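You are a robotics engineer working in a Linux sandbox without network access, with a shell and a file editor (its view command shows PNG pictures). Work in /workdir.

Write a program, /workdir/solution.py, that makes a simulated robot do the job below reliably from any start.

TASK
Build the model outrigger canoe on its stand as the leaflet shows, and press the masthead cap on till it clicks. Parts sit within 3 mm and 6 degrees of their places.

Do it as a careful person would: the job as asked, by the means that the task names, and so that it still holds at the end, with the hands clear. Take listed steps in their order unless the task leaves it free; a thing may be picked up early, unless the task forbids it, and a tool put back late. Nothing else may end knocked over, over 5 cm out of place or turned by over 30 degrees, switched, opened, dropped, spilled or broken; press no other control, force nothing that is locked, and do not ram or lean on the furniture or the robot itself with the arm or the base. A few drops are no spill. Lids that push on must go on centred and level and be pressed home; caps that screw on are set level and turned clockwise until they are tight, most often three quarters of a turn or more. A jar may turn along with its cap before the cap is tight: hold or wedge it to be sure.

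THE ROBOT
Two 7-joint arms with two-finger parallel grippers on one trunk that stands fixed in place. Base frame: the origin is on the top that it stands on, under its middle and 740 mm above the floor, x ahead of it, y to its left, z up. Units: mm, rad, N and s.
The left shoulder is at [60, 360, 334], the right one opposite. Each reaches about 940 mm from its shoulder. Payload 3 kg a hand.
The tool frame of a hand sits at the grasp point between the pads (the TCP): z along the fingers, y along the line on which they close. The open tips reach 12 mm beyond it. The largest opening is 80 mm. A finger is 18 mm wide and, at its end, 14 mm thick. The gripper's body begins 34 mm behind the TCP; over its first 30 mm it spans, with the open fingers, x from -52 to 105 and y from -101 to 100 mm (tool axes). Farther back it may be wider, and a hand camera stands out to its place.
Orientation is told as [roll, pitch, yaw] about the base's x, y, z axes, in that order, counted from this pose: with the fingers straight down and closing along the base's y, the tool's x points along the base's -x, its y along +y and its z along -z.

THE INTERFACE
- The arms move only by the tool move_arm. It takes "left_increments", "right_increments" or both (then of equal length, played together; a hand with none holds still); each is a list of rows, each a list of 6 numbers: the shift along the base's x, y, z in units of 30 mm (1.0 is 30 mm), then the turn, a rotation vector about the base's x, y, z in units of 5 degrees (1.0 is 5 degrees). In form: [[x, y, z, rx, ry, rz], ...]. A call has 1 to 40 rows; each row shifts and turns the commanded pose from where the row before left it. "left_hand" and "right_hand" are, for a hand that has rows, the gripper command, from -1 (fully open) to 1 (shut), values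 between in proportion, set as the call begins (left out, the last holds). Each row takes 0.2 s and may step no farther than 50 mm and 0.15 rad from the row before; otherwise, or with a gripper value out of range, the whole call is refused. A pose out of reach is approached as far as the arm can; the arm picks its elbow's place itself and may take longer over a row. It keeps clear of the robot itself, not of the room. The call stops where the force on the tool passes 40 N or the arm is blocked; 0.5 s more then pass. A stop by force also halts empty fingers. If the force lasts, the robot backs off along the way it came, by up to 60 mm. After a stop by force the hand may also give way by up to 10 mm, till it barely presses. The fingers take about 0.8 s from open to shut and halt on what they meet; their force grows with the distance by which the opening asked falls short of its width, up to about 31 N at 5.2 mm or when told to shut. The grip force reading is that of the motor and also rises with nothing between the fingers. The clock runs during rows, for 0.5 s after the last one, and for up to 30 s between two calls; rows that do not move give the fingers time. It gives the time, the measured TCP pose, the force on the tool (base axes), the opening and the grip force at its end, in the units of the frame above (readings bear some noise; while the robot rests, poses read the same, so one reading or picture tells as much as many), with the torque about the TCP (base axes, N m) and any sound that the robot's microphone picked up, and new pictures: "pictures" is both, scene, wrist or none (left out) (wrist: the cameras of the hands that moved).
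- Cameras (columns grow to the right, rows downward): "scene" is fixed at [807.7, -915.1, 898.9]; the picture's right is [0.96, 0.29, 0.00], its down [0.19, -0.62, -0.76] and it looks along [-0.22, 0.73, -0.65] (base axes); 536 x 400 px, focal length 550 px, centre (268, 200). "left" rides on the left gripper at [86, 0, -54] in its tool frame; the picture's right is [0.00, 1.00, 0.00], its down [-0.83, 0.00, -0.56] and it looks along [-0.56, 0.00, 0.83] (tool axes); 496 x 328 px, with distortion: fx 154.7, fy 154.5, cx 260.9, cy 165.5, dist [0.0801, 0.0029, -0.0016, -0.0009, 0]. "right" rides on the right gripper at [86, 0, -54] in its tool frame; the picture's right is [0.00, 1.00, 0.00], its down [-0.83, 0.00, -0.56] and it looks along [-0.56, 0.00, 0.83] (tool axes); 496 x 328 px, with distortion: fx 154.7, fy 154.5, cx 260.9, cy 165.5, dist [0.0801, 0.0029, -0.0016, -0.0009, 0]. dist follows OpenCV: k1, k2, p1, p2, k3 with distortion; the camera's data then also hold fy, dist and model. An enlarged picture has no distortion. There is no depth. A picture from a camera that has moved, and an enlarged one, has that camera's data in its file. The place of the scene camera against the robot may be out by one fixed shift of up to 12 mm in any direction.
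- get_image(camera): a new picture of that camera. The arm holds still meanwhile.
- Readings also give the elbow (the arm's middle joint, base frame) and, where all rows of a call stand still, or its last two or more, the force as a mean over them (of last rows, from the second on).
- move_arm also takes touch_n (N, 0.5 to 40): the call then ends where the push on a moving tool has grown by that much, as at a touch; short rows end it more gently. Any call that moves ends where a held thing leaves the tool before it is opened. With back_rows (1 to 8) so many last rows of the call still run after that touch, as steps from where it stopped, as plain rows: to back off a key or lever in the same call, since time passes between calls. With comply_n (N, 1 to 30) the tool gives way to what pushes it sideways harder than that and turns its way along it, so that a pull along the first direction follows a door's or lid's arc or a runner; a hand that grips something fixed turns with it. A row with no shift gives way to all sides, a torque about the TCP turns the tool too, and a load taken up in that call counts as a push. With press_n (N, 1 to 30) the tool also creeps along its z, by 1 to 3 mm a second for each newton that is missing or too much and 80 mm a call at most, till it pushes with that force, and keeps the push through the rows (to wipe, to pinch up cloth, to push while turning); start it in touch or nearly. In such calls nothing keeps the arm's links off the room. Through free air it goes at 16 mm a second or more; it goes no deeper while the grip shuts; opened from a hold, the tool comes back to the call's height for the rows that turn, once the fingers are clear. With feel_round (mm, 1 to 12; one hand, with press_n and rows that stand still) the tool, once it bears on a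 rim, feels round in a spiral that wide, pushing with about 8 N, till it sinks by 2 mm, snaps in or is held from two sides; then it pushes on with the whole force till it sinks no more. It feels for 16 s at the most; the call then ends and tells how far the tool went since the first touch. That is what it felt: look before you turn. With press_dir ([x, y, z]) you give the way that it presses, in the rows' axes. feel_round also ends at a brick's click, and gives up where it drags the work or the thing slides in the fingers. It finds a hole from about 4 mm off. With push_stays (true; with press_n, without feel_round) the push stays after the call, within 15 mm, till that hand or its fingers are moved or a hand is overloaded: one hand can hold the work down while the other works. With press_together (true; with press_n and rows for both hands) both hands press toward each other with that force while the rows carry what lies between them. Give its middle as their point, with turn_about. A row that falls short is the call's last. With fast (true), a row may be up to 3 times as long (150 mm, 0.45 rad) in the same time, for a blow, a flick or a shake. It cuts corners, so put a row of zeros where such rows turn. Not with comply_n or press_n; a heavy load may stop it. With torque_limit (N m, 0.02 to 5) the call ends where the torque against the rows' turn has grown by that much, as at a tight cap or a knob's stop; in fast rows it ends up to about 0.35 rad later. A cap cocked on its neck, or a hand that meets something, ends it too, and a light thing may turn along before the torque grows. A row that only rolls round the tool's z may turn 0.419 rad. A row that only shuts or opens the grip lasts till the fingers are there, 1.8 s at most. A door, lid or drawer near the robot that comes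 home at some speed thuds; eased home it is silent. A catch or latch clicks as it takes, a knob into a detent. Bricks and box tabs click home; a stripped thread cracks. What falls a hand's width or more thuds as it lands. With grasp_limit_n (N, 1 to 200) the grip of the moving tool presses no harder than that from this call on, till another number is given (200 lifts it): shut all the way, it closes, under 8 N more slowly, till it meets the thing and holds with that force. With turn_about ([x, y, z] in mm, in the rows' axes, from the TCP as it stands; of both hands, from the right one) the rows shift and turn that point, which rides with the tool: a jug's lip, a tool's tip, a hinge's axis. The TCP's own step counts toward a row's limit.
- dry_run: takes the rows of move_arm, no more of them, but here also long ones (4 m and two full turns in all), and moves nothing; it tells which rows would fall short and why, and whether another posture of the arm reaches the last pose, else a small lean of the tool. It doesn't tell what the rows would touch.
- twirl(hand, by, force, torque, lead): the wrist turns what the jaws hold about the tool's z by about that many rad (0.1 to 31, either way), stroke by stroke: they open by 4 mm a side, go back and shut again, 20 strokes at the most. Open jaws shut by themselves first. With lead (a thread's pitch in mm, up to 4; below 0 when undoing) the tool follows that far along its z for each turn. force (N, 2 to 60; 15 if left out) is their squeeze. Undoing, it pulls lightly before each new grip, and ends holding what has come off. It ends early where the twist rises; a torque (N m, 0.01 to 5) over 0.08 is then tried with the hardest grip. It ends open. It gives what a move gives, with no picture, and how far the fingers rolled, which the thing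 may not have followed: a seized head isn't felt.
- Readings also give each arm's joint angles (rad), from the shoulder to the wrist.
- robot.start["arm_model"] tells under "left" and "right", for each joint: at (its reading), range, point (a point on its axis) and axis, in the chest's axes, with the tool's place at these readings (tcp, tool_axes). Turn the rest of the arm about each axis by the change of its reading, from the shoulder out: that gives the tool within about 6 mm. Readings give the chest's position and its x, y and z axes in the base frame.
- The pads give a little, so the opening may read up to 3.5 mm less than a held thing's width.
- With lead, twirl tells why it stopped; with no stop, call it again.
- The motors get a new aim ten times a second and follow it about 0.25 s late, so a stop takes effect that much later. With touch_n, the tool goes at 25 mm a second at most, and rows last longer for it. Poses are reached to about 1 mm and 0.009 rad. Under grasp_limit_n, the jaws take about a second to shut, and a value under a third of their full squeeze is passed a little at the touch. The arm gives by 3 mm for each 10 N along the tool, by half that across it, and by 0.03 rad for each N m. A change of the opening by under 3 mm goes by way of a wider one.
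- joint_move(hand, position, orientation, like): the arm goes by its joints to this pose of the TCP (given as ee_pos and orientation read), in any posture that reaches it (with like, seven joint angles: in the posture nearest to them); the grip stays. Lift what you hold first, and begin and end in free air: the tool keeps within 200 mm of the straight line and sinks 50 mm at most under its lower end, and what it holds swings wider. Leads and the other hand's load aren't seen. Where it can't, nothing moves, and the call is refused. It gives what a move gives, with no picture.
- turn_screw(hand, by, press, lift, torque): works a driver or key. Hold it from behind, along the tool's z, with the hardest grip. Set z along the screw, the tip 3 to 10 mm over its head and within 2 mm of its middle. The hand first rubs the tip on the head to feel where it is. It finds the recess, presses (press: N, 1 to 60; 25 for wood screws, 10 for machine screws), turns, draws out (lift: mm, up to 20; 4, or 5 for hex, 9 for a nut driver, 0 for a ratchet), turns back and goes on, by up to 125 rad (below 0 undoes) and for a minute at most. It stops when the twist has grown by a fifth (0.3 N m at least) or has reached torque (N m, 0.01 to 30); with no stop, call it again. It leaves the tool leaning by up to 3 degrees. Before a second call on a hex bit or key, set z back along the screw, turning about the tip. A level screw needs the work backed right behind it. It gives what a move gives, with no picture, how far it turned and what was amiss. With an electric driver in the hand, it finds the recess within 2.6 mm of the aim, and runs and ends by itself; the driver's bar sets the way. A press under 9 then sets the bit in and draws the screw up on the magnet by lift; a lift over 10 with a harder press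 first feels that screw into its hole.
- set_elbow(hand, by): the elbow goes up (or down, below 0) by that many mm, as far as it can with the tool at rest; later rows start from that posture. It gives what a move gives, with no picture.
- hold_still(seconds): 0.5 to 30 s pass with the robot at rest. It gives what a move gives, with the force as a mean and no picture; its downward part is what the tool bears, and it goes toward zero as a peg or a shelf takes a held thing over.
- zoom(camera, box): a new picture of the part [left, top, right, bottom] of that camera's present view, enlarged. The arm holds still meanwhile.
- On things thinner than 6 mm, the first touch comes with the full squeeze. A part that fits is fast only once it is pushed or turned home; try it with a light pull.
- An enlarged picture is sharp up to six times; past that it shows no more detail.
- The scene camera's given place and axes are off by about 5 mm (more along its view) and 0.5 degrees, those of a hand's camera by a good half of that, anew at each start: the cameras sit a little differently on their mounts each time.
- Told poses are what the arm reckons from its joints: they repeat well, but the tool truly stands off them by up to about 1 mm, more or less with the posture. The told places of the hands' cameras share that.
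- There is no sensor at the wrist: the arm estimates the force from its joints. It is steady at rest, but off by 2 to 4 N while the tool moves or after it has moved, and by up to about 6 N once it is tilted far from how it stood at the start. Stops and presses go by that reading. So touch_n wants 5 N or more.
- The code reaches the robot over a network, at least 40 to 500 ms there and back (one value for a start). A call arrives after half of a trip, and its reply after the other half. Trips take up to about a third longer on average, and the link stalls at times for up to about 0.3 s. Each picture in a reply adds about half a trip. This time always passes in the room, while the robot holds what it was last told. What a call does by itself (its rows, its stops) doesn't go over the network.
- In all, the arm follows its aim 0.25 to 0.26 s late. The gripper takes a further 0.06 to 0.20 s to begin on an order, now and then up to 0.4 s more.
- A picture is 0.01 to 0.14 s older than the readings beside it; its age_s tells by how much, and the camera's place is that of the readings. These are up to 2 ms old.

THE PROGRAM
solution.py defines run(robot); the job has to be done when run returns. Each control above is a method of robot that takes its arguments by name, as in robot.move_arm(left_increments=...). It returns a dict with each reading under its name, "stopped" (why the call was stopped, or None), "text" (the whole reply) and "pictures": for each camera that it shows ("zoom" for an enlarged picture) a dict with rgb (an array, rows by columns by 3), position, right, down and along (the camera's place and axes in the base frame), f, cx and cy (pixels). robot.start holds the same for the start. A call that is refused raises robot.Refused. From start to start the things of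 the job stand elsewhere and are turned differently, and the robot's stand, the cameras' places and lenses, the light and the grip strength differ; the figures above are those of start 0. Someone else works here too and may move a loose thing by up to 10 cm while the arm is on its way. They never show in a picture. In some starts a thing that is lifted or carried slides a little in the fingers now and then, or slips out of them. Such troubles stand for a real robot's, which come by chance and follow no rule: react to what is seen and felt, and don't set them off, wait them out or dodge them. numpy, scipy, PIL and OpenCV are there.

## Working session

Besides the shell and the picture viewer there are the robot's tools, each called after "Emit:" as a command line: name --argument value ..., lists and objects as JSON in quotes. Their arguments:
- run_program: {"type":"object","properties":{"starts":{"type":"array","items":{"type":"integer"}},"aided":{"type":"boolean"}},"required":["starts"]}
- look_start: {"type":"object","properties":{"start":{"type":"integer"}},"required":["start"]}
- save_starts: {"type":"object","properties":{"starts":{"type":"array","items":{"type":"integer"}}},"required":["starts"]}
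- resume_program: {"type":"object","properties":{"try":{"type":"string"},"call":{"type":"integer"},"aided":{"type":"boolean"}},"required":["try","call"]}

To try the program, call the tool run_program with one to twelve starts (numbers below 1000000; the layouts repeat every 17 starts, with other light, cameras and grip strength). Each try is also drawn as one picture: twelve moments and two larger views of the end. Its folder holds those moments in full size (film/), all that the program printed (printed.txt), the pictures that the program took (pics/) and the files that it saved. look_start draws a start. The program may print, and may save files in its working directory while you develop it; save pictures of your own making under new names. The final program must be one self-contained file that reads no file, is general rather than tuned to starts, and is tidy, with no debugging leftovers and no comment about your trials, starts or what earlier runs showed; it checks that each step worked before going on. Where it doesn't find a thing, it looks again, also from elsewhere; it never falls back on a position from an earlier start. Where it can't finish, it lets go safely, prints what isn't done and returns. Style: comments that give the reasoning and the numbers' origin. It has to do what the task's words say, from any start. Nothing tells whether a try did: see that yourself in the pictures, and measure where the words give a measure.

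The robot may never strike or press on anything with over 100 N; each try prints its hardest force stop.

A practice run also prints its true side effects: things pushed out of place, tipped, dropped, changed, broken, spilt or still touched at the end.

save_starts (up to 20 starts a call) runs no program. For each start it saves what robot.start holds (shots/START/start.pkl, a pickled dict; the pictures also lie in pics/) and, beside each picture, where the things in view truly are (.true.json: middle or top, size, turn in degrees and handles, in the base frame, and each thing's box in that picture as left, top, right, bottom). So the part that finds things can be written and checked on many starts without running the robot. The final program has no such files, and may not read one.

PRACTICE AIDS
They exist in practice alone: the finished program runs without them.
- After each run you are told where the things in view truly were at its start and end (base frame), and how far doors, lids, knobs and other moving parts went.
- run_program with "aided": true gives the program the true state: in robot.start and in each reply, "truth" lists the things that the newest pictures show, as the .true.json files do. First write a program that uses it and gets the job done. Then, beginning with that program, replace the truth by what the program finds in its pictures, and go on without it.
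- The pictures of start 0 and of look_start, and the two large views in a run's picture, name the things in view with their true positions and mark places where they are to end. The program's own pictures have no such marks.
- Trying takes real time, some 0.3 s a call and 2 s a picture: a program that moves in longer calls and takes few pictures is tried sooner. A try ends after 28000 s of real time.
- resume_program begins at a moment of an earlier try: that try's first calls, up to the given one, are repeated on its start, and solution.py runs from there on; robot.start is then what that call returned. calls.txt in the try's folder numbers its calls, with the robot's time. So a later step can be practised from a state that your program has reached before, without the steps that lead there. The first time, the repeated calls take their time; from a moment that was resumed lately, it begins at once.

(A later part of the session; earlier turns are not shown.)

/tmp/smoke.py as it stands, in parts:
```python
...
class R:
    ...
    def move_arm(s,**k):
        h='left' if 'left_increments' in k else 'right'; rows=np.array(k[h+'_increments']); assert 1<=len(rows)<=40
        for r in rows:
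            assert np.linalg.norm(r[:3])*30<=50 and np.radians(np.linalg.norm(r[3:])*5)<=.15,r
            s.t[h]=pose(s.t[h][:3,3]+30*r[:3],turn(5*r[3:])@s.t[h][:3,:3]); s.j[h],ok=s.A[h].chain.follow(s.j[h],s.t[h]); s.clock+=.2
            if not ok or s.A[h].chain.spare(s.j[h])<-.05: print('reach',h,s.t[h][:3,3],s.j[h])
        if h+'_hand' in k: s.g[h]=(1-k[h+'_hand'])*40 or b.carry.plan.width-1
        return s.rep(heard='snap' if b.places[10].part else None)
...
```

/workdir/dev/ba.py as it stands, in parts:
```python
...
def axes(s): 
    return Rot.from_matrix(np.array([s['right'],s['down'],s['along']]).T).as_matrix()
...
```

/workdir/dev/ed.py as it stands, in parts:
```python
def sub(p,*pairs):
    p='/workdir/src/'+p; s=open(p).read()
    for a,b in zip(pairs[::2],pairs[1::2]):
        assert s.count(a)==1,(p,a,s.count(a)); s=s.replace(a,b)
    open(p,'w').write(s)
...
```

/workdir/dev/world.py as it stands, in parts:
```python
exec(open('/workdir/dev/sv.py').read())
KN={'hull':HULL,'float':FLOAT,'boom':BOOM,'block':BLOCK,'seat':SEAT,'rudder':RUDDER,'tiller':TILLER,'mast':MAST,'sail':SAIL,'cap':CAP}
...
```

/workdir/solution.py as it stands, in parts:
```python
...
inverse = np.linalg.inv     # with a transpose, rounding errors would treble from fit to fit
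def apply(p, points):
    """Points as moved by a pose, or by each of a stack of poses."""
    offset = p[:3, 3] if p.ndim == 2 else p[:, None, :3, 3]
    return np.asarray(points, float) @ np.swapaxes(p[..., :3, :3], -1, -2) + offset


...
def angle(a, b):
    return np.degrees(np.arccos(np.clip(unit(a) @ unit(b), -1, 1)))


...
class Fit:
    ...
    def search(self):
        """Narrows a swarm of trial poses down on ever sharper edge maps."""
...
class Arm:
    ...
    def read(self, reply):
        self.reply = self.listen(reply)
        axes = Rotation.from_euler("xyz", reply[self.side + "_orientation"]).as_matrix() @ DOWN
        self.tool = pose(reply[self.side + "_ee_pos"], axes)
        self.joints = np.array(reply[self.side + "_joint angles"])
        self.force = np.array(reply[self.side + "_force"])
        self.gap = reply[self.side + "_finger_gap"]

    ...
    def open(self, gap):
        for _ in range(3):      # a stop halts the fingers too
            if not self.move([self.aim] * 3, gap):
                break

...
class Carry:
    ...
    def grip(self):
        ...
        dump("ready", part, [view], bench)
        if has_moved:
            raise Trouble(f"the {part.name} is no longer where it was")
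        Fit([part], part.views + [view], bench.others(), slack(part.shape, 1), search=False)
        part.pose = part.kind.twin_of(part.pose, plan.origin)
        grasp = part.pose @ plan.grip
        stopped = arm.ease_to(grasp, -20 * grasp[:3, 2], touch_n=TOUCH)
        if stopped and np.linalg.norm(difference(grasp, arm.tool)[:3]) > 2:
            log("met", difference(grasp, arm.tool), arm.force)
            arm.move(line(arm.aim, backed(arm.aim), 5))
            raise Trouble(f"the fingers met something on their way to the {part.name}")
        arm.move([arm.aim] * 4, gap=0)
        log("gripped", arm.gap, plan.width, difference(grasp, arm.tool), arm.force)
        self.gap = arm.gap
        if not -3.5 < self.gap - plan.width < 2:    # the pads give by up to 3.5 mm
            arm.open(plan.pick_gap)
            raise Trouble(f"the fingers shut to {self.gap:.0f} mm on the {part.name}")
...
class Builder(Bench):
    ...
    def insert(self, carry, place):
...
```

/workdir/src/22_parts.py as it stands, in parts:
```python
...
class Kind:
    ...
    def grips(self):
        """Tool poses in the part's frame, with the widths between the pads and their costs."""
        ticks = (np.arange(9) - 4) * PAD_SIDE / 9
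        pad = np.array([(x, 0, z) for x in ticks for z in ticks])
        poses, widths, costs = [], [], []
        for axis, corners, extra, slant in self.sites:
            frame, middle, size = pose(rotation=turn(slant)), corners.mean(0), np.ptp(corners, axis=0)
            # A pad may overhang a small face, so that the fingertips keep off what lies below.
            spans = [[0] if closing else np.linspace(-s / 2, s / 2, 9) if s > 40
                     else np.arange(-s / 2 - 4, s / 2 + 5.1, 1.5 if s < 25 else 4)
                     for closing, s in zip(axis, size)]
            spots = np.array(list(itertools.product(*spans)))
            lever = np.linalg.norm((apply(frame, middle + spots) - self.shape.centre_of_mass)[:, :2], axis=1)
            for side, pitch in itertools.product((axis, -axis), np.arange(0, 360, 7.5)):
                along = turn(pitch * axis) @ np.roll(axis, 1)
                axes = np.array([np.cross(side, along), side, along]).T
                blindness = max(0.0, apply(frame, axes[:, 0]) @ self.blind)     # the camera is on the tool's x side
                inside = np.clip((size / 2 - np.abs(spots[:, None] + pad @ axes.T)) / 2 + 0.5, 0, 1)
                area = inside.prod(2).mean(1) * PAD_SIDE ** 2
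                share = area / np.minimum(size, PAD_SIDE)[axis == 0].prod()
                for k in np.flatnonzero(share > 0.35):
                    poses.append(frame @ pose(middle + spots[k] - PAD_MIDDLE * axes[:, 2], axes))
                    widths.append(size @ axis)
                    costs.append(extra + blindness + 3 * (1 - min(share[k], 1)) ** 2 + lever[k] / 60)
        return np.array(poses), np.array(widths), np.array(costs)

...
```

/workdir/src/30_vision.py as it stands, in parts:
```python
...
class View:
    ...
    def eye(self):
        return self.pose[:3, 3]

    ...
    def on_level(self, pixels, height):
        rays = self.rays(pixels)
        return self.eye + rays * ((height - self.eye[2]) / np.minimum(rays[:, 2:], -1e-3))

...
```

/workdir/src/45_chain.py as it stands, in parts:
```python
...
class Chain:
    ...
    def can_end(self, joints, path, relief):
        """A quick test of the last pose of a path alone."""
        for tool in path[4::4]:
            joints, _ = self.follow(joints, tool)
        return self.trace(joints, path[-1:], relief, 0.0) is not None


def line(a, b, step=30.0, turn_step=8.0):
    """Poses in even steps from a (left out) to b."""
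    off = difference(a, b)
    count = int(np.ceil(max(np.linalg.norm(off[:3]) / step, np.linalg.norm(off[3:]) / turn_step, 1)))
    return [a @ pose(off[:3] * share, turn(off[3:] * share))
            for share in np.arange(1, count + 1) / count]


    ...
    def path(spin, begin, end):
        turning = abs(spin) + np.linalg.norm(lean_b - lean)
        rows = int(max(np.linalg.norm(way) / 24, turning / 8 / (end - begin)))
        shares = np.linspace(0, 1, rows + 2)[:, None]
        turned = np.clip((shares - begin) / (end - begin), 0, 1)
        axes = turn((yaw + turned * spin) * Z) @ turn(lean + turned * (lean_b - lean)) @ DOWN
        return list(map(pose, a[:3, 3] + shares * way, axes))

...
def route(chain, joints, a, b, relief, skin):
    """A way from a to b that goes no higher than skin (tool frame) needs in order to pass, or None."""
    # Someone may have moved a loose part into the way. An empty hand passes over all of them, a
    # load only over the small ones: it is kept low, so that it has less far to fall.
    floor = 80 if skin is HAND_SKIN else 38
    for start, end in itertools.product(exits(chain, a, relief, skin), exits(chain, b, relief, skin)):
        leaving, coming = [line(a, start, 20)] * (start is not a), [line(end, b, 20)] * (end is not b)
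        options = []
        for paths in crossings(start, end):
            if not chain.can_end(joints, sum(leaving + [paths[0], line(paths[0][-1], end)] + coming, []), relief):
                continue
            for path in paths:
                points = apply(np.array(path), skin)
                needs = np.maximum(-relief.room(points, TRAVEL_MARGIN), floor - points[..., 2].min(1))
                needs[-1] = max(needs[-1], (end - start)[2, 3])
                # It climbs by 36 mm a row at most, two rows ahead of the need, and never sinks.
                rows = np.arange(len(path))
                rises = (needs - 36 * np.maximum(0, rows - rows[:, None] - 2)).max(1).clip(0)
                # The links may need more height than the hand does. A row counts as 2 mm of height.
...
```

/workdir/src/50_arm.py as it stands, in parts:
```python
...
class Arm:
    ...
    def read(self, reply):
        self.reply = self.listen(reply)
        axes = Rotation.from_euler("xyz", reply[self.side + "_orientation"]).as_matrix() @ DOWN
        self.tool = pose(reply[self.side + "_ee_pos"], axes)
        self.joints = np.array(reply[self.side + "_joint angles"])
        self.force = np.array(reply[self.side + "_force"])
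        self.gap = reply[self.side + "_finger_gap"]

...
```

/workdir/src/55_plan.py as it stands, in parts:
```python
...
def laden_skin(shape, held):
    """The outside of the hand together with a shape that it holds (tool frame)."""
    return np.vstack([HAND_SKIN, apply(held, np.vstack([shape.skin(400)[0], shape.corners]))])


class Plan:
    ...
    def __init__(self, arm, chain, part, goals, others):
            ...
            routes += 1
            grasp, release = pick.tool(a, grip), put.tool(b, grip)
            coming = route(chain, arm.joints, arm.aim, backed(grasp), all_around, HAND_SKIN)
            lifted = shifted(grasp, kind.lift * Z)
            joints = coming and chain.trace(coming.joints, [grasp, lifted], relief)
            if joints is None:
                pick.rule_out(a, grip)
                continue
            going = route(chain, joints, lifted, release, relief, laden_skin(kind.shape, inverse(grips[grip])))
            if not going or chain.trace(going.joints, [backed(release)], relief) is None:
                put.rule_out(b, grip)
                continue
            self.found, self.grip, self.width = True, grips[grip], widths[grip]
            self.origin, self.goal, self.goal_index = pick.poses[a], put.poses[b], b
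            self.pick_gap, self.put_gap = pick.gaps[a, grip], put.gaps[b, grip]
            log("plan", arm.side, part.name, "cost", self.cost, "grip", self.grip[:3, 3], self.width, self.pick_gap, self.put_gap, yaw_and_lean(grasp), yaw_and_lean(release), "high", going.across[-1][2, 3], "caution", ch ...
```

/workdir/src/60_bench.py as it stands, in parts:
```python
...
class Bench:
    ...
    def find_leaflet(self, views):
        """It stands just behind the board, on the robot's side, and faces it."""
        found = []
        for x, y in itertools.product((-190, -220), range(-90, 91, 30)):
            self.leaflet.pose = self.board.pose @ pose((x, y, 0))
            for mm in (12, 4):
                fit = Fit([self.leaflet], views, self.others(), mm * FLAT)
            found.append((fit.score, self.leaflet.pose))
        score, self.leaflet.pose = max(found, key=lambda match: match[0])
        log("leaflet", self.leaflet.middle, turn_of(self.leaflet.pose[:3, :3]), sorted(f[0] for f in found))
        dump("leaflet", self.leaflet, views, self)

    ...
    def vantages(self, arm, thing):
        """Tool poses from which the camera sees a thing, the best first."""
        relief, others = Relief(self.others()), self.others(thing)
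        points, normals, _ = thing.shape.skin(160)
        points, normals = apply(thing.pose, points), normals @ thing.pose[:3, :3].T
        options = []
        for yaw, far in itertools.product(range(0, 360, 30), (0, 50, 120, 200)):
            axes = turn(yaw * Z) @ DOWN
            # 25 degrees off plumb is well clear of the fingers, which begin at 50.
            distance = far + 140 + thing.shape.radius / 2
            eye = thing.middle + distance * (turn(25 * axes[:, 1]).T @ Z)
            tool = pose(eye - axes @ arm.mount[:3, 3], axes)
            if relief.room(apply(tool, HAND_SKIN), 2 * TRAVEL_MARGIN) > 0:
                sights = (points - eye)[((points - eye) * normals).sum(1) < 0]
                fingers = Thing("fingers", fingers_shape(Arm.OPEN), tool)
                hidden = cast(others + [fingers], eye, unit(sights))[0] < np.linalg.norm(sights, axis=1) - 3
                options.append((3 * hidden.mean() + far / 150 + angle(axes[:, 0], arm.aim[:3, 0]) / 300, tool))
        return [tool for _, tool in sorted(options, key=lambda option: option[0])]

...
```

```bash
cd /workdir && cat src/30_vision.py src/35_search.py; sed -n 1,86p src/45_chain.py; python3 -c "import pyflakes; print(pyflakes.__version__)"; python3 -c "import pycodestyle"
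```

```text
# ----------------------------------------------------------------------------------------------
# Pictures, and laying shapes over them.
# ----------------------------------------------------------------------------------------------

WAYS = np.float32([(np.cos(a), np.sin(a)) for a in np.radians(range(0, 360, 30))])


def told_pose(picture):
    axes = np.array([picture["right"], picture["down"], picture["along"]]).T
    return pose(picture["position"], Rotation.from_matrix(axes).as_matrix())


class View:
    """An enlarged picture (these have no distortion) with the pose of its camera."""

    def __init__(self, picture, where, grey=None, hands=(), station=None):
        self.pose = where
        self.f = picture["f"]
        self.centre = np.array([picture["cx"], picture["cy"]]) - 0.5    # pixel 0 spans 0 to 1
        self.rgb = np.asarray(picture["rgb"], np.uint8)
        self.size = np.array(self.rgb.shape[1::-1])
        self.grey = grey            # the colour of the grey board in this camera
        self.hands = list(hands)    # fingers that may hide something
        self.station = station      # pictures taken without moving in between share one

    @property
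    def eye(self):
        return self.pose[:3, 3]

    def project(self, points):
        local = apply(inverse(self.pose), points)
        depth = np.maximum(local[..., 2], 1.0)
        return local[..., :2] * (self.f / depth)[..., None] + self.centre, depth

    def rays(self, pixels):
        local = np.c_[(np.reshape(pixels, (-1, 2)) - self.centre) / self.f,
                      np.ones(np.size(pixels) // 2)]
        return unit(local @ self.pose[:3, :3].T)

    def on_level(self, pixels, height):
        rays = self.rays(pixels)
        return self.eye + rays * ((height - self.eye[2]) / np.minimum(rays[:, 2:], -1e-3))

    def shows(self, pixels, border=0):
        return ((pixels >= border) & (pixels <= self.size - 1 - border)).all(-1)

    def flow(self, points, frame):
        """How pixels move (n, 2, 6) when their points are nudged in frame."""
        local = apply(inverse(self.pose), points)
        axes = self.pose[:3, :3].T
        slope = axes[None, :2] - (local[:, :2] / local[:, 2:])[..., None] * axes[2]
        slope *= (self.f / local[:, 2])[:, None, None]
        lever = np.radians(np.cross((points - frame[:3, 3])[:, None], slope))
        return np.concatenate([slope @ frame[:3, :3], lever @ frame[:3, :3]], 2)

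    # What is worked out from a picture takes megabytes, so only the latest results are kept.

    @functools.lru_cache(maxsize=4)
    def smooth(self):
        """Squares of pixel values go with the light; blurring those leaves edges where they are."""
        return np.sqrt(cv2.GaussianBlur(np.float32(self.rgb) ** 2, (0, 0), 0.7))

    @functools.lru_cache(maxsize=18)
    def paints(self):
        return np.uint8(255 * paint_chances(self.smooth(), self.grey))

    def likeness(self, paint):
        """For each pixel, from 0 to 1, how well its colour suits a paint."""
        return self.paints()[paint] / np.float32(255)

    @functools.lru_cache(maxsize=8)
    def edges(self):
        """The strength of the edges (0 to 255) that face each of six ways, 30 degrees apart."""
        smooth = cv2.GaussianBlur(contrast_scale(self.smooth()), (0, 0), 0.7)
        dx, dy = (cv2.Sobel(smooth, -1, *order, scale=1 / 8) for order in ((1, 0), (0, 1)))
        xx, xy, yy = (sum(cv2.split(product)) for product in (dx * dx, dx * dy, dy * dy))
        strength, maps = 255 * saturate(np.sqrt(xx + yy)), []
        for c, s in WAYS[:6]:
            share = (c * c * xx + 2 * c * s * xy + s * s * yy) / (xx + yy + 1e-9)
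            maps.append(np.uint8(strength * np.square(np.square(share))))
        return maps

    @functools.lru_cache(maxsize=20)
    def edge_maps(self, paint, blur):
        """For each of WAYS, how near a pixel is to an edge that has the paint behind it."""
        if blur:
            reach = np.ones((2 * (blur // 2) + 1,) * 2, np.uint8)
            return np.array([cv2.blur(cv2.dilate(edges, reach), (blur + 1, blur + 1))
                             for edges in self.edge_maps(paint, 0)])
        likeness, maps = self.likeness(paint), []
        for way, edges in zip(np.rint(2.6 * WAYS).astype(int), 2 * self.edges()):
            behind, before = (np.roll(likeness, side * way, (1, 0)) for side in (1, -1))
            maps.append(np.uint8(edges * suits(behind, before)))
        return np.array(maps)


def contrast_scale(rgb):
    """Square roots of the colours, so that edges count about alike in light and in shade."""
    return np.sqrt(rgb + 4)


def saturate(slope):
    """Edge strength from 0 to 1. Grain gives slopes near 0.05 a pixel, a clear edge 0.5."""
    return slope ** 2 / (slope ** 2 + 0.17 ** 2)


def suits(behind, before):
    """The worth of an edge, from the likeness to the part's paint behind it and before it."""
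    return (0.25 + 0.75 * behind) * (1 - 0.3 * before)


def lookup(image, pixels):
    pixels = np.asarray(pixels, np.float32)
    return cv2.remap(image, pixels[..., 0], pixels[..., 1], cv2.INTER_LINEAR,
                     borderMode=cv2.BORDER_REPLICATE)


class Outline:
    """Points on those edges of some things that a view should show."""

    def __init__(self, view, things, others, most=500):
        found = [self.facing_edges(view, thing) for thing in things]
        a, b, outward, inset, paint, mouth = (np.concatenate(column) for column in zip(*found))
        # Cut the edges into pieces of at most 0.5 mm, then take one piece every few pixels.
        counts = np.ceil(np.linalg.norm(b - a, axis=1) / 0.5).astype(int)
        edge = np.repeat(np.arange(len(a)), counts)
        share = (np.arange(len(edge)) - np.repeat(np.cumsum(counts) - counts, counts) + 0.5)
        piece = (b - a)[edge] / counts[edge, None]
        points = a[edge] + piece * share[:, None]
        pixels, depth = view.project(points)
        along = view.project(points + piece)[0] - pixels
        length = np.linalg.norm(along, axis=1) * (view.shows(pixels, 6) & (depth > 20))
        spacing = max(4.0, length.sum() / (1.5 * most))
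        pick = np.flatnonzero(np.diff(np.cumsum(length) // spacing, prepend=0))
        edge, points, pixels = edge[pick], points[pick], pixels[pick]
        normal = unit(along[pick] @ [[0, 1], [-1, 0]])
        leaving = view.project(points + 0.1 * outward[edge])[0] - pixels
        normal *= np.where((normal * leaving).sum(1) < 0, -1, 1)[:, None]

        # An edge shows if nothing lies before it and the surfaces on its two sides differ.
        rays = view.rays(np.vstack([pixels, pixels - 1.5 * normal, pixels + 1.5 * normal]))
        hit, colour, facing, _ = cast([*things, *others, *view.hands], view.eye, rays)
        hit, colour, facing = hit.reshape(3, -1), colour.reshape(3, -1), facing.reshape(3, -1, 3)
        differs = (colour[1] != colour[2]) | ((facing[1] * facing[2]).sum(1) < 0.7) | mouth[edge]
        keep = ((hit[0] > np.linalg.norm(points - view.eye, axis=1) - 0.4) & differs
                & (colour != ROBOT).all(0) & (colour[1] == paint[edge]))
        self.view, self.points = view, (points - inset[edge])[keep]
        self.pixels = view.project(self.points)[0]
        self.normal, self.paint = normal[keep], paint[edge][keep]
        # A fold between two faces of one paint may not show at all under even light.
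        self.sure = ((colour[1] != colour[2]) | mouth[edge])[keep]

    @staticmethod
    def facing_edges(view, thing):
        shape = thing.shape
        a, b, n0, n1 = shape.edges.transpose(1, 0, 2)
        sight = apply(inverse(thing.pose), view.eye) - a
        front0, front1 = (sight * n0).sum(1) > 0, (sight * n1).sum(1) > 0
        keep = np.where(shape.is_mouth, front0, (front0 != front1) | (front0 & shape.is_crease))
        seen, other = np.where(front0[:, None], n0, n1), np.where(front0[:, None], n1, n0)
        outward = np.where((front0 == front1)[:, None] | shape.is_mouth[:, None],
                           other - seen * (seen * other).sum(1)[:, None], n0 + n1)
        # The outline of a rounded edge lies a little inside that of a sharp one.
        mitre = (n0 + n1) / np.maximum(1 + (n0 * n1).sum(1), 0.5)[:, None]
        across = unit(np.cross(b - a, sight))
        reach = (mitre * across).sum(1)
        inset = across * (shape.rounding * (reach - np.sign(reach))
                          * ((front0 != front1) & ~shape.is_mouth))[:, None]
        axes = thing.pose[:3, :3].T
        return (apply(thing.pose, a[keep]), apply(thing.pose, b[keep]), outward[keep] @ axes,
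                inset[keep] @ axes, shape.edge_paint[keep], shape.is_mouth[keep])

    def crossings(self, reach):
        """The picture's edges along each normal: their offsets in pixels and their worth."""
        steps = np.arange(-reach - 3, reach + 4)
        line = self.pixels[:, None] + steps[:, None] * self.normal[:, None]
        beside = (self.normal @ [[0, 1], [-1, 0]])[:, None]
        colour = sum(lookup(self.view.smooth(), line + d * beside) for d in (-1.5, 0, 1.5)) / 3
        slope = np.linalg.norm(np.gradient(colour ** 2, axis=1), axis=2)
        scaled = np.linalg.norm(np.gradient(contrast_scale(colour), axis=1), axis=2)
        like = np.zeros_like(slope)
        for paint in np.unique(self.paint):
            like[self.paint == paint] = lookup(self.view.likeness(paint), line[self.paint == paint])
        low, mid, high = slope[:, 2:-4], slope[:, 3:-3], slope[:, 4:-2]
        peak = (mid >= low) & (mid > high)
        offset = steps[3:-3] + peak * 0.5 * (high - low) / np.maximum(2 * mid - low - high, 1e-6)
        return offset, peak * saturate(scaled[:, 3:-3]) * suits(like[:, :-6], like[:, 6:])


class Fit:
    """Moves things, as one body, till their edges lie on the edges in the views.

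    spread tells how far they may be off along and about the axes of frame. Afterwards score is the
    share of their edges that the pictures bear out, and covariance tells how well each of the six
    ways of moving is pinned down."""

    ARM_ERROR = 0.3     # mm by which the arm's own error differs between nearby postures

    def __init__(self, things, views, others, spread, frame=None, search=True):
        self.things, self.views = things, views
        self.others = [t for t in others if t not in things]
        self.spread = np.array(spread, float)
        self.frame = pose(things[0].middle, things[0].pose[:3, :3]) if frame is None else frame
        self.before = [t.pose for t in things]
        self.change, self.score, self.count = np.zeros(6), 0.0, 0
        self.covariance = np.diag(self.spread ** 2)
        # The last station is taken as true; each other one may be shifted a little against it.
        self.stations = [s for s in dict.fromkeys(v.station for v in views)
                         if s != views[-1].station]
        self.shifts = np.zeros(3 * len(self.stations))
        if search:
            self.search()
        for reach in (7, 4, 3):
            self.polish(reach)

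    def move(self, change):
        self.change = change
        for thing, before in zip(self.things, self.before):
            thing.pose = nudge(self.frame, change) @ before

    def undo(self):
        self.move(np.zeros(6))

    def pivot(self):
        return self.frame @ pose(self.change[:3])

    def outlines(self, most):
        outlines = [Outline(view, self.things, self.others, most) for view in self.views]
        return [o for o in outlines if len(o.points) >= 5]

    def search(self):
        """Narrows a swarm of trial poses down on ever sharper edge maps."""
        random = np.random.default_rng(0)
        covariance = np.diag(self.spread ** 2)
        for round_ in range(9):
            if round_ % 3 == 0:
                outlines, origin = self.outlines(160), self.change
                flows = [o.view.flow(o.points, self.pivot()).astype(np.float32) for o in outlines]
            if not outlines:
                return
            trials = random.multivariate_normal(self.change, covariance, 700)
            trials[0] = self.change
            worth = 0.0
            for o, flow in zip(outlines, flows):
                moved = flow @ (trials - origin).astype(np.float32).T
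                scatter = np.median((moved * o.normal[..., None]).sum(1).std(1))
                blur = int(2 ** np.clip(np.round(np.log2(0.7 * scatter + 1e-3)), 2, 5))
                at = np.rint(moved + o.pixels[..., None]).astype(int)
                u, v = (np.clip(at[:, k], 0, o.view.size[k] - 1) for k in (0, 1))
                way = np.rint(np.arctan2(o.normal[:, 1], o.normal[:, 0]) * 6 / np.pi).astype(int)
                for paint in np.unique(o.paint):
                    k = o.paint == paint
                    found = o.view.edge_maps(paint, blur)[way[k, None] % 12, v[k], u[k]]
                    worth = worth + (np.where(o.sure[k, None], 1, np.float32(0.4)) * found).sum(0) / 255
            worth = worth / sum(len(o.points) for o in outlines)
            worth -= 0.003 * ((trials / self.spread) ** 2).sum(1)
            best = trials[np.argsort(-worth)[:30]]
            self.move(best[:6].mean(0))
            covariance = 0.9 * np.cov(best.T) + 0.15 * covariance

    def polish(self, reach):
        """Least squares on the nearest edges, within reach pixels of where they are expected."""
        rows, offsets, worths, sure = [], [], [], []
        for o in self.outlines(500):
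            slope = (o.view.flow(o.points, self.pivot()) * o.normal[..., None]).sum(1)
            row = np.hstack([slope] + [slope[:, :3] * (o.view.station == s) for s in self.stations])
            o.pixels = o.pixels + o.normal * (row[:, 6:] @ self.shifts)[:, None]
            offset, worth = o.crossings(reach)
            rows.append(row), offsets.append(offset), worths.append(worth), sure.append(o.sure)
        if not rows:
            return
        rows, offsets, worths, sure = (np.concatenate(c) for c in (rows, offsets, worths, sure))
        state, step = np.r_[self.change, self.shifts], np.zeros(rows.shape[1])
        prior = 1 / np.r_[self.spread, np.full(len(self.shifts), self.ARM_ERROR)] ** 2
        each, trust = np.arange(len(rows)), np.where(sure, 1.0, 0.3)
        for width in np.geomspace(reach / 2, 1.0, 8):
            nearness = worths * np.exp(-0.5 * ((offsets - (rows @ step)[:, None]) / width) ** 2)
            choice = nearness.argmax(1)
            # Neighbouring points share their errors, so each counts as if good to 3 pixels only.
            weight = trust * nearness[each, choice] / 3.0 ** 2
            information = rows.T * weight @ rows + np.diag(prior)
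            step = np.linalg.solve(information,
                                   rows.T @ (weight * offsets[each, choice]) - prior * state)
< truncated lines 285-286 >
...p[6:]
        self.covariance = np.linalg.inv(information)[:6, :6]
        close = np.abs(offsets - (rows @ step)[:, None]) < 1.8
        borne_out = np.minimum((worths * close).max(1) / 0.4, 1)
        self.count = int(sure.sum())
        self.score = float(borne_out[sure].sum() / (self.count + 5))


# ----------------------------------------------------------------------------------------------
# Finding things whose place is not known.
# ----------------------------------------------------------------------------------------------

def from_above(view, image, points):
    """What an image of a view shows at points, and whether the view takes them in."""
    pixels, depth = view.project(points)
    return lookup(image, pixels), view.shows(pixels) & (depth > 20)


def cover(view, solids, grow=0):
    """A mask of the pixels that (pose, solid) pairs take up."""
    mask = np.zeros(view.size[::-1], np.uint8)
    for where, solid in solids:
        pixels, depth = view.project(apply(where, solid.points))
        if depth.max() > 20:
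            cv2.fillConvexPoly(mask, cv2.convexHull(np.rint(pixels).astype(np.int32)), 1)
    return cv2.dilate(mask, np.ones((2 * grow + 1,) * 2, np.uint8)) > 0


def find_board(views):
    """A rough pose of the board: a grey oblong on brown wood, with the dark stand to one side."""
    cell = 6
    ticks = np.arange(-120, 121) * cell
    grid = np.stack(np.meshgrid(ticks + 500, ticks, BOARD_TOP, indexing="ij"), -1)[:, :, 0]
    total, count = 0.0, 1e-3
    for view in views:
        hidden = cover(view, [(hand.pose, s) for hand in view.hands for s in hand.shape.solids], 3)
        image = np.dstack([tones(cv2.blur(view.rgb, (3, 3))), hidden])
        seen, inside = from_above(view, image.astype(np.float32), grid)
        weight = (inside * (1 - seen[..., 3]))[..., None]
        total, count = total + weight * seen[..., :3], count + weight
    mosaic = np.where(count > 0.5, total / count, total.sum((0, 1)) / count.sum())

    rim = np.stack(np.meshgrid(ticks[88:-88], ticks[54:-54], 0, indexing="ij"), -1)[:, :, 0]
    eye, things = 1e5 * Z, [Thing("", BOARD, np.eye(4)), Thing("", STAND, STAND_ON_BOARD)]
    paints = cast(things, eye, unit(rim.reshape(-1, 3) - eye))[1]
    template = np.float32([PAINTS.get(p, PAINTS[TEAK])[:3] for p in paints]).reshape(rim.shape)

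    matches, trust = [], np.float32([1, 1, 0.5])    # shade changes brightness more than hue
    for yaw in range(0, 360, 3):
        spin = cv2.getRotationMatrix2D((120, 120), -yaw, 1)
        turned = cv2.warpAffine(np.float32(mosaic), spin, (241, 241), borderMode=cv2.BORDER_REPLICATE)
        likeness = cv2.matchTemplate(turned * trust, template * trust, cv2.TM_CCOEFF_NORMED)
        best = np.unravel_index(likeness.argmax(), likeness.shape)
        offset = (best - (np.array(likeness.shape) - 1) / 2) * cell
        matches.append((likeness.max(), upright((500, 0, 0), yaw) @ pose((*offset, 0))))
    return max(matches, key=lambda match: match[0])[1]


class Evidence:
    """Where the views show paints that the things already known do not account for."""

    UNSURE = 0.25       # the worth of a place that a view does not show

    def __init__(self, views, known):
        self.views, self.known = views, known

    @functools.lru_cache(maxsize=48)
    def image(self, view, paint):
        solids = [(t.pose, s) for t in self.known + view.hands for s in t.shape.solids]
        # The drawings on the leaflet have every paint, and the table has that of the hull.
        explained = cover(view, [(where, s) for where, s in solids
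                                 if s.paint in (paint, ROBOT) or s is LEAFLET.solids[0]], 3)
        if paint == TEAK:
            explained |= ~cover(view, solids)
        hidden = cover(view, [(where, s) for where, s in solids if s.paint != GREY])
        likeness = np.maximum(view.likeness(paint), self.UNSURE * hidden)
        return np.uint8(255 * np.where(explained, self.UNSURE, likeness) + 0.5)

    def at(self, view, paint, points):
        seen, inside = from_above(view, self.image(view, paint), points)
        return np.where(inside, seen / 255 - self.UNSURE, 0), inside

    def spots(self, kind, relief, middle, reach, count):
        """The places within reach of middle where most of the kind's paint shows."""
        ticks = [np.arange(m - r, m + r, 3) for m, r in zip(middle, reach)]
        grid = np.stack(np.meshgrid(*ticks, 0, indexing="ij"), -1)[:, :, 0]
        grid[..., 2] = relief.under(grid, -8) + 10
        seen, inside = np.sum([self.at(view, kind.paint, grid) for view in self.views], 0)
        worth = cv2.GaussianBlur(seen / (inside + 1), (0, 0), 1 + kind.shape.radius / 50)
        for _ in range(count):
            spot = grid[np.unravel_index(worth.argmax(), worth.shape)]
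            worth[np.linalg.norm(grid - spot, axis=2) < 10 + kind.shape.radius] = -1
            yield spot - 10 * Z

    def worth(self, shape, poses):
        """For each pose, how much of the right colours the shape covers in the views, less the wrong."""
        points, normals, paints = shape.skin(160)
        placed = apply(poses, points)
        facing = normals @ np.swapaxes(poses[:, :3, :3], 1, 2)
        total, count = np.zeros(len(poses)), len(points) / 2
        for view in self.showing(placed[0]):
            area = (unit(view.eye - placed) * facing).sum(2).clip(0)
            for paint in np.unique(paints):
                seen, inside = self.at(view, paint, placed[:, paints == paint])
                total += (seen * area[:, paints == paint]).sum(1)
                count += inside.sum(1).mean()
        return 4 * total / count    # on average a body shows a quarter of its surface

    def rules_out(self, part):
        """Whether a part would be sunk into the table or into something else, by more than a peg is."""
        points = part.shape.skin(160)[0]
        off_keys = np.linalg.norm(points[:, None] - part.kind.keys, axis=2).min(1) > part.kind.depth + 5
        points = apply(part.pose, points[off_keys])
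        return (points[:, 2] < -4).any() or any(thing.shape.touches(apply(inverse(thing.pose), points), -4)
                                                for thing in self.known if thing.is_measured)

    def showing(self, points):
        """The views that take in most of these points, the sharpest one last."""
        views = [v for v in self.views if v.shows(v.project(points)[0]).mean() > 0.3]
        return sorted(views, key=lambda v: v.f / v.project(points)[1].mean())

    def climb(self, shape, poses, spread):
        """Goes from the best of some poses to ever better ones. Gives the best with its worth."""
        random = np.random.default_rng(0)
        for share in (1, 0.6, 0.35, 0.2, 0.1):
            best = poses[np.argsort(-self.worth(shape, poses))[:8]]
            poses = np.vstack([best, strewn(shape, best, random.normal(size=(160, 6)) * spread * share)])
        worth = self.worth(shape, poses)
        return worth.max(), poses[worth.argmax()]


def strewn(shape, poses, steps):
    """For each step, one of the poses, shifted and turned about the shape's middle (base axes)."""
    poses = np.resize(poses, (len(steps), 4, 4))
    middles = poses[:, :3, 3] + poses[:, :3, :3] @ shape.middle + steps[:, :3]
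    poses[:, :3, :3] = turn(steps[:, 3:]) @ poses[:, :3, :3]
    poses[:, :3, 3] = middles - poses[:, :3, :3] @ shape.middle
    return poses


def ways_to_lie(kind, spot, evidence, may_lean=False):
    """Likely poses of a part near a spot, each with the worth of its colours, the best first."""
    shape, reach, matches = kind.shape, 4 + kind.shape.radius / 4, []
    high, tilt, count = (30 + shape.radius / 3, 50, 3000) if may_lean else (0, 0, 500)
    anyhow = np.random.default_rng(0).uniform((-reach, -reach, 0, -tilt, -tilt, -180),
                                              (reach, reach, high, tilt, tilt, 180), (count, 6))
    spread = (reach / 3, reach / 3, 8 * may_lean, 12 * may_lean, 12 * may_lean, 12)
    for rest in kind.rests:
        _, laid = evidence.climb(shape, strewn(shape, pose(spot) @ shape.resting(rest), anyhow), spread)
        # Colour alone hardly tells one end from another.
        for turned in strewn(shape, laid, np.outer((0, 90, 180, 270), np.r_[0, 0, 0, Z])):
            matches.append(evidence.climb(shape, turned[None], spread))
    found = []
    for worth, where in sorted(matches, key=lambda match: -match[0]):
        if all(np.abs(difference(kind.twin_of(other, where), where)).max() > 6 for _, other in found):
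            found.append((worth, where))
    return found


def slack(shape, mm):
    """The spread of a pose by which a shape's outline is about mm off: most along its length."""
    half = np.ptp(shape.corners, axis=0) / 2
    return mm * np.r_[np.maximum(1, half / 60), np.minimum(np.degrees((half @ half - half ** 2) ** -0.5), 4)]


def choose(part, guesses, evidence, mm, is_bare=True):
    """Fits a part from each guess, leaves it at the best, and gives that fit's score."""
    results = []
    for guess in guesses:
        part.pose = guess
        views = evidence.showing(part.corners)[-4:]
        if views:
            fit = Fit([part], views, evidence.known, slack(part.shape, mm))
            colour = evidence.worth(part.shape, part.pose[None])[0]
            # Any spar fits the edges of a known one, but then it accounts for no more pine.
            is_false = evidence.rules_out(part) or (part.kind.paint == PINE and colour < 0.04)
            score = fit.score - 0.35 * (is_bare and is_false)
            # Of two poses that are borne out alike, the one that explains more edges is right.
            results.append((score + colour / 3 + np.log(fit.count + 1) / 8, score, part.pose))
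            log("  guess", part.name, part.middle, part.pose[:3, 2], score, fit.count, colour)
    if not results:
        return 0.0
    _, score, part.pose = max(results, key=lambda result: result[0])
    return score


# ----------------------------------------------------------------------------------------------
# The arm's joints, to foresee its posture, and ways through the air.
# ----------------------------------------------------------------------------------------------

DOWN = np.diag([-1.0, 1.0, -1.0])       # the tool's axes at orientation zero
APPROACH = 30.0                         # mm along the fingers by which the hand comes and leaves

# The lower half of a ball of radius 1, with points close enough that no mast fits between them.
DOME = np.array([(x, y, -np.sqrt(max(0, 1 - x * x - y * y))) for x in np.linspace(-1, 1, 7)
                 for y in np.linspace(-1, 1, 7) if x * x + y * y < 1.01])


class Chain:
    # In rad. At a joint's limit the arm would swing its elbow far out; at the elbow's it just stops.
    LIMIT_MARGINS = np.array([0.12, 0.12, 0.12, 0.02, 0.12, 0.12, 0.12])

    def __init__(self, model, chest, caution):
        self.zero, self.caution = np.array(model["at"]), caution
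        self.limits = np.transpose(model["range"]) + caution * np.outer((1, -1), self.LIMIT_MARGINS)
        self.points, self.axes = apply(chest, model["point"]), unit(model["axis"]) @ chest[:3, :3].T
        axes = Rotation.from_matrix(np.transpose(model["tool_axes"])).as_matrix()
        self.tool = chest @ pose(model["tcp"], axes)

    def forward(self, joints):
        """The tool's pose, and a point on each joint's axis with its direction."""
        turns = Rotation.from_rotvec(self.axes * (joints - self.zero)[:, None]).as_matrix()
        rotation, shift, points, axes = np.eye(3), np.zeros(3), [], []
        for point, axis, turned in zip(self.points, self.axes, turns):
            points.append(rotation @ point + shift)
            axes.append(rotation @ axis)
            rotation = rotation @ turned
            shift = points[-1] - rotation @ point
        return pose(shift, rotation) @ self.tool, np.array(points), np.array(axes)

    def follow(self, joints, target):
        """The joints after a short step, and whether it gets there. They move the least they can."""
        for _ in range(8):
            tool, points, axes = self.forward(joints)
            error = np.r_[(target - tool)[:3, 3] / 300,
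                          np.radians(turn_of(target[:3, :3] @ tool[:3, :3].T))]
            if np.linalg.norm(error) < 0.003:
                return joints, True
            slope = np.vstack([np.cross(axes, tool[:3, 3] - points).T / 300, axes.T])
            joints = joints + slope.T @ np.linalg.solve(slope @ slope.T + 0.004 * np.eye(6), error)
        return joints, False

    def spare(self, joints):
        """How far the joint that is nearest to its limit can still go, less the margin."""
        return np.minimum(joints - self.limits[0], self.limits[1] - joints).min()

    def is_clear(self, joints, relief):
        """Whether the links keep their margins. They are taken as rows of balls, sized from pictures."""
        tool, points, axes = self.forward(joints)
        elbow, wrist = points[3], points[4]
        back = axes[4] * np.sign(axes[4] @ (elbow - wrist))
        swaying = [(points[1], elbow, 70), (wrist + 384 * back, wrist + 190 * back, 58),
                   (wrist + 150 * back, wrist, 56),
                   (wrist + 150 * back + 70 * axes[5], wrist + 80 * axes[5], 50)]
        in_line = [(*apply(tool, [-140 * Z, -250 * Z]), 47)]     # with the tool, whatever the posture
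        return all(relief.room(np.vstack([centre + radius * DOME for a, b, radius in links
                                          for centre in np.linspace(a, b, 4)]),
                               round(self.caution * margin)) >= 0
                   for links, margin in ((swaying, LINK_MARGIN), (in_line, TRAVEL_MARGIN)))

    def trace(self, joints, path, relief, least=None):
        """The joints at the end of a path, or None if the arm cannot safely follow it."""
        if least is None:       # a joint that is within its margin already has to get out of it
            least = min(0.0, self.spare(joints) - 0.02)
        for tool in path:
            joints, arrives = self.follow(joints, tool)
            if not arrives or self.spare(joints) < least or not self.is_clear(joints, relief):
                return None
        return joints

    def can_end(self, joints, path, relief):
        """A quick test of the last pose of a path alone."""
        for tool in path[4::4]:
            joints, _ = self.follow(joints, tool)
        return self.trace(joints, path[-1:], relief, 0.0) is not None


def line(a, b, step=30.0, turn_step=8.0):
    """Poses in even steps from a (left out) to b."""
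    off = difference(a, b)
    count = int(np.ceil(max(np.linalg.norm(off[:3]) / step, np.linalg.norm(off[3:]) / turn_step, 1)))
    return [a @ pose(off[:3] * share, turn(off[3:] * share))Traceback (most recent call last):
  File "<string>", line 1, in <module>
    import pyflakes; print(pyflakes.__version__)
    ^^^^^^^^^^^^^^^
ModuleNotFoundError: No module named 'pyflakes'
Traceback (most recent call last):
  File "<string>", line 1, in <module>
    import pycodestyle
ModuleNotFoundError: No module named 'pycodestyle'
```

```bash
cd /workdir && cat > src/05_head.py <<'EOF'
"""Builds the model outrigger canoe on its stand, in the leaflet's order.

Every thing of the kit is modelled as painted solids. A part is found by its colour, and measured by
laying its model's edges over enlarged pictures from the hand cameras: where it lies, in the hand,
and in its place. Grips and ways are planned over a height map of all that has been found. Parts are
lowered by touch, the cap is pressed till it is heard to click, and each part is seen to sit well
before the next one is fetched. What has been moved, or has fallen, is looked for and picked up anew.
"""

EOF
cat > dev/final.py <<'EOF'
# makes the tidy solution.py from src/
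import glob,re,ast,builtins,collections
s=''.join(open(f).read() for f in sorted(glob.glob('/workdir/src/*.py')))
out=[l for l in s.split('\n') if not re.match(r'\s*(if .*: )?(log|dump|log_reply)\(',l)]
s='\n'.join(out).rstrip()+'\n'
assert not re.search(r'(?<![\w.])(log|dump|usage|log_reply)\((?![RG]/)',s), re.findall(r'.*(?<![\w.])(?:log|dump|usage)\(.*',s)
t=ast.parse(s)
# crude lint: names that are stored but never read, and read but never stored
for f in ast.walk(t):
    if isinstance(f,ast.FunctionDef):
        st={n.id for n in ast.walk(f) if isinstance(n,ast.Name) and isinstance(n.ctx,ast.Store)}|{a.arg for a in f.args.args}
        ld={n.id for n in ast.walk(f) if isinstance(n,ast.Name) and isinstance(n.ctx,ast.Load)}
        for n in st-ld-{'_','self'}: print('unused',f.name,n)
defs={n.id for n in ast.walk(t) if isinstance(n,ast.Name) and isinstance(n.ctx,ast.Store)}|{n.name for n in ast.walk(t) if isinstance(n,(ast.FunctionDef,ast.ClassDef))}|{n.arg for n in ast.walk(t) if isinstance(n,ast.arg)}|{(n.asname or n.name) for n in ast.walk(t) if isinstance(n,ast.alias)}|{n.name for n in ast.walk(t) if isinstance(n,ast.ExceptHandler)}
loads={n.id for n in ast.walk(t) if isinstance(n,ast.Name) and isinstance(n.ctx,ast.Load)}
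attrs={n.attr for n in ast.walk(t) if isinstance(n,ast.Attribute) and isinstance(n.ctx,ast.Load)}
print('undefined',loads-defs-set(dir(builtins)))
print('never read',defs-loads-attrs-{'_','__init__','run'},{n.attr for n in ast.walk(t) if isinstance(n,ast.Attribute) and isinstance(n.ctx,ast.Store)}-attrs)
print('long',[(i+1,len(l)) for i,l in enumerate(out) if len(l)>110], len(out),'lines')
open('/workdir/solution.py','w').write(s)
EOF
python3 dev/final.py
```

```text
unused find_leaflet score
undefined set()
never read {'on_level'} {'force'}
long [(459, 116), (1264, 114), (1561, 111), (1787, 111)] 2436 lines
```

```bash
cd /workdir && sed -n '459p;1264p;1561p;1787p' solution.py; cat > /tmp/e3.py <<'EOF'
import sys; sys.path.insert(0,'/workdir/dev')
from ed import sub, between
sub('30_vision.py','''    def on_level(self, pixels, height):
        rays = self.rays(pixels)
        return self.eye + rays * ((height - self.eye[2]) / np.minimum(rays[:, 2:], -1e-3))

''','')
sub('60_bench.py','score, self.leaflet.pose = max(found','_, self.leaflet.pose = max(found')
sub('50_arm.py','''        self.force = np.array(reply[self.side + "_force"])
''','')
sub('22_parts.py','''                blindness = max(0.0, apply(frame, axes[:, 0]) @ self.blind)     # the camera is on the tool's x side
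''','''                # The camera is on the side of the tool's x.
                blindness = max(0.0, apply(frame, axes[:, 0]) @ self.blind)
''')
sub('45_chain.py','''            if not chain.can_end(joints, sum(leaving + [paths[0], line(paths[0][-1], end)] + coming, []), relief):
''','''            legs = leaving + [paths[0], line(paths[0][-1], end)] + coming
            if not chain.can_end(joints, sum(legs, []), relief):
''')
sub('55_plan.py','''            going = route(chain, joints, lifted, release, relief, laden_skin(kind.shape, inverse(grips[grip])))
''','''            laden = laden_skin(kind.shape, inverse(grips[grip]))
            going = route(chain, joints, lifted, release, relief, laden)
''')
sub('60_bench.py','''                options.append((3 * hidden.mean() + far / 150 + angle(axes[:, 0], arm.aim[:3, 0]) / 300, tool))
''','''                turning = angle(axes[:, 0], arm.aim[:3, 0])
                options.append((3 * hidden.mean() + far / 150 + turning / 300, tool))
''')
EOF
python3 /tmp/e3.py; sed -i 's/arm\.force/np.array(arm.reply[arm.side+"_force"])/' src/*.py; ./build.sh; python3 dev/final.py; sed -i 's/s.A\[h\].chain\./s.A[h].chains[0]./g' /tmp/smoke.py; timeout 500 python3 /tmp/smoke.py 3 2>&1 | tail -n 8
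```

```text
                blindness = max(0.0, apply(frame, axes[:, 0]) @ self.blind)     # the camera is on the tool's x side
            if not chain.can_end(joints, sum(leaving + [paths[0], line(paths[0][-1], end)] + coming, []), relief):
            going = route(chain, joints, lifted, release, relief, laden_skin(kind.shape, inverse(grips[grip])))
                options.append((3 * hidden.mean() + far / 150 + angle(axes[:, 0], arm.aim[:3, 0]) / 300, tool))
undefined set()
never read set() set()
long [] 2435 lines
[] 452.1999999999829
```

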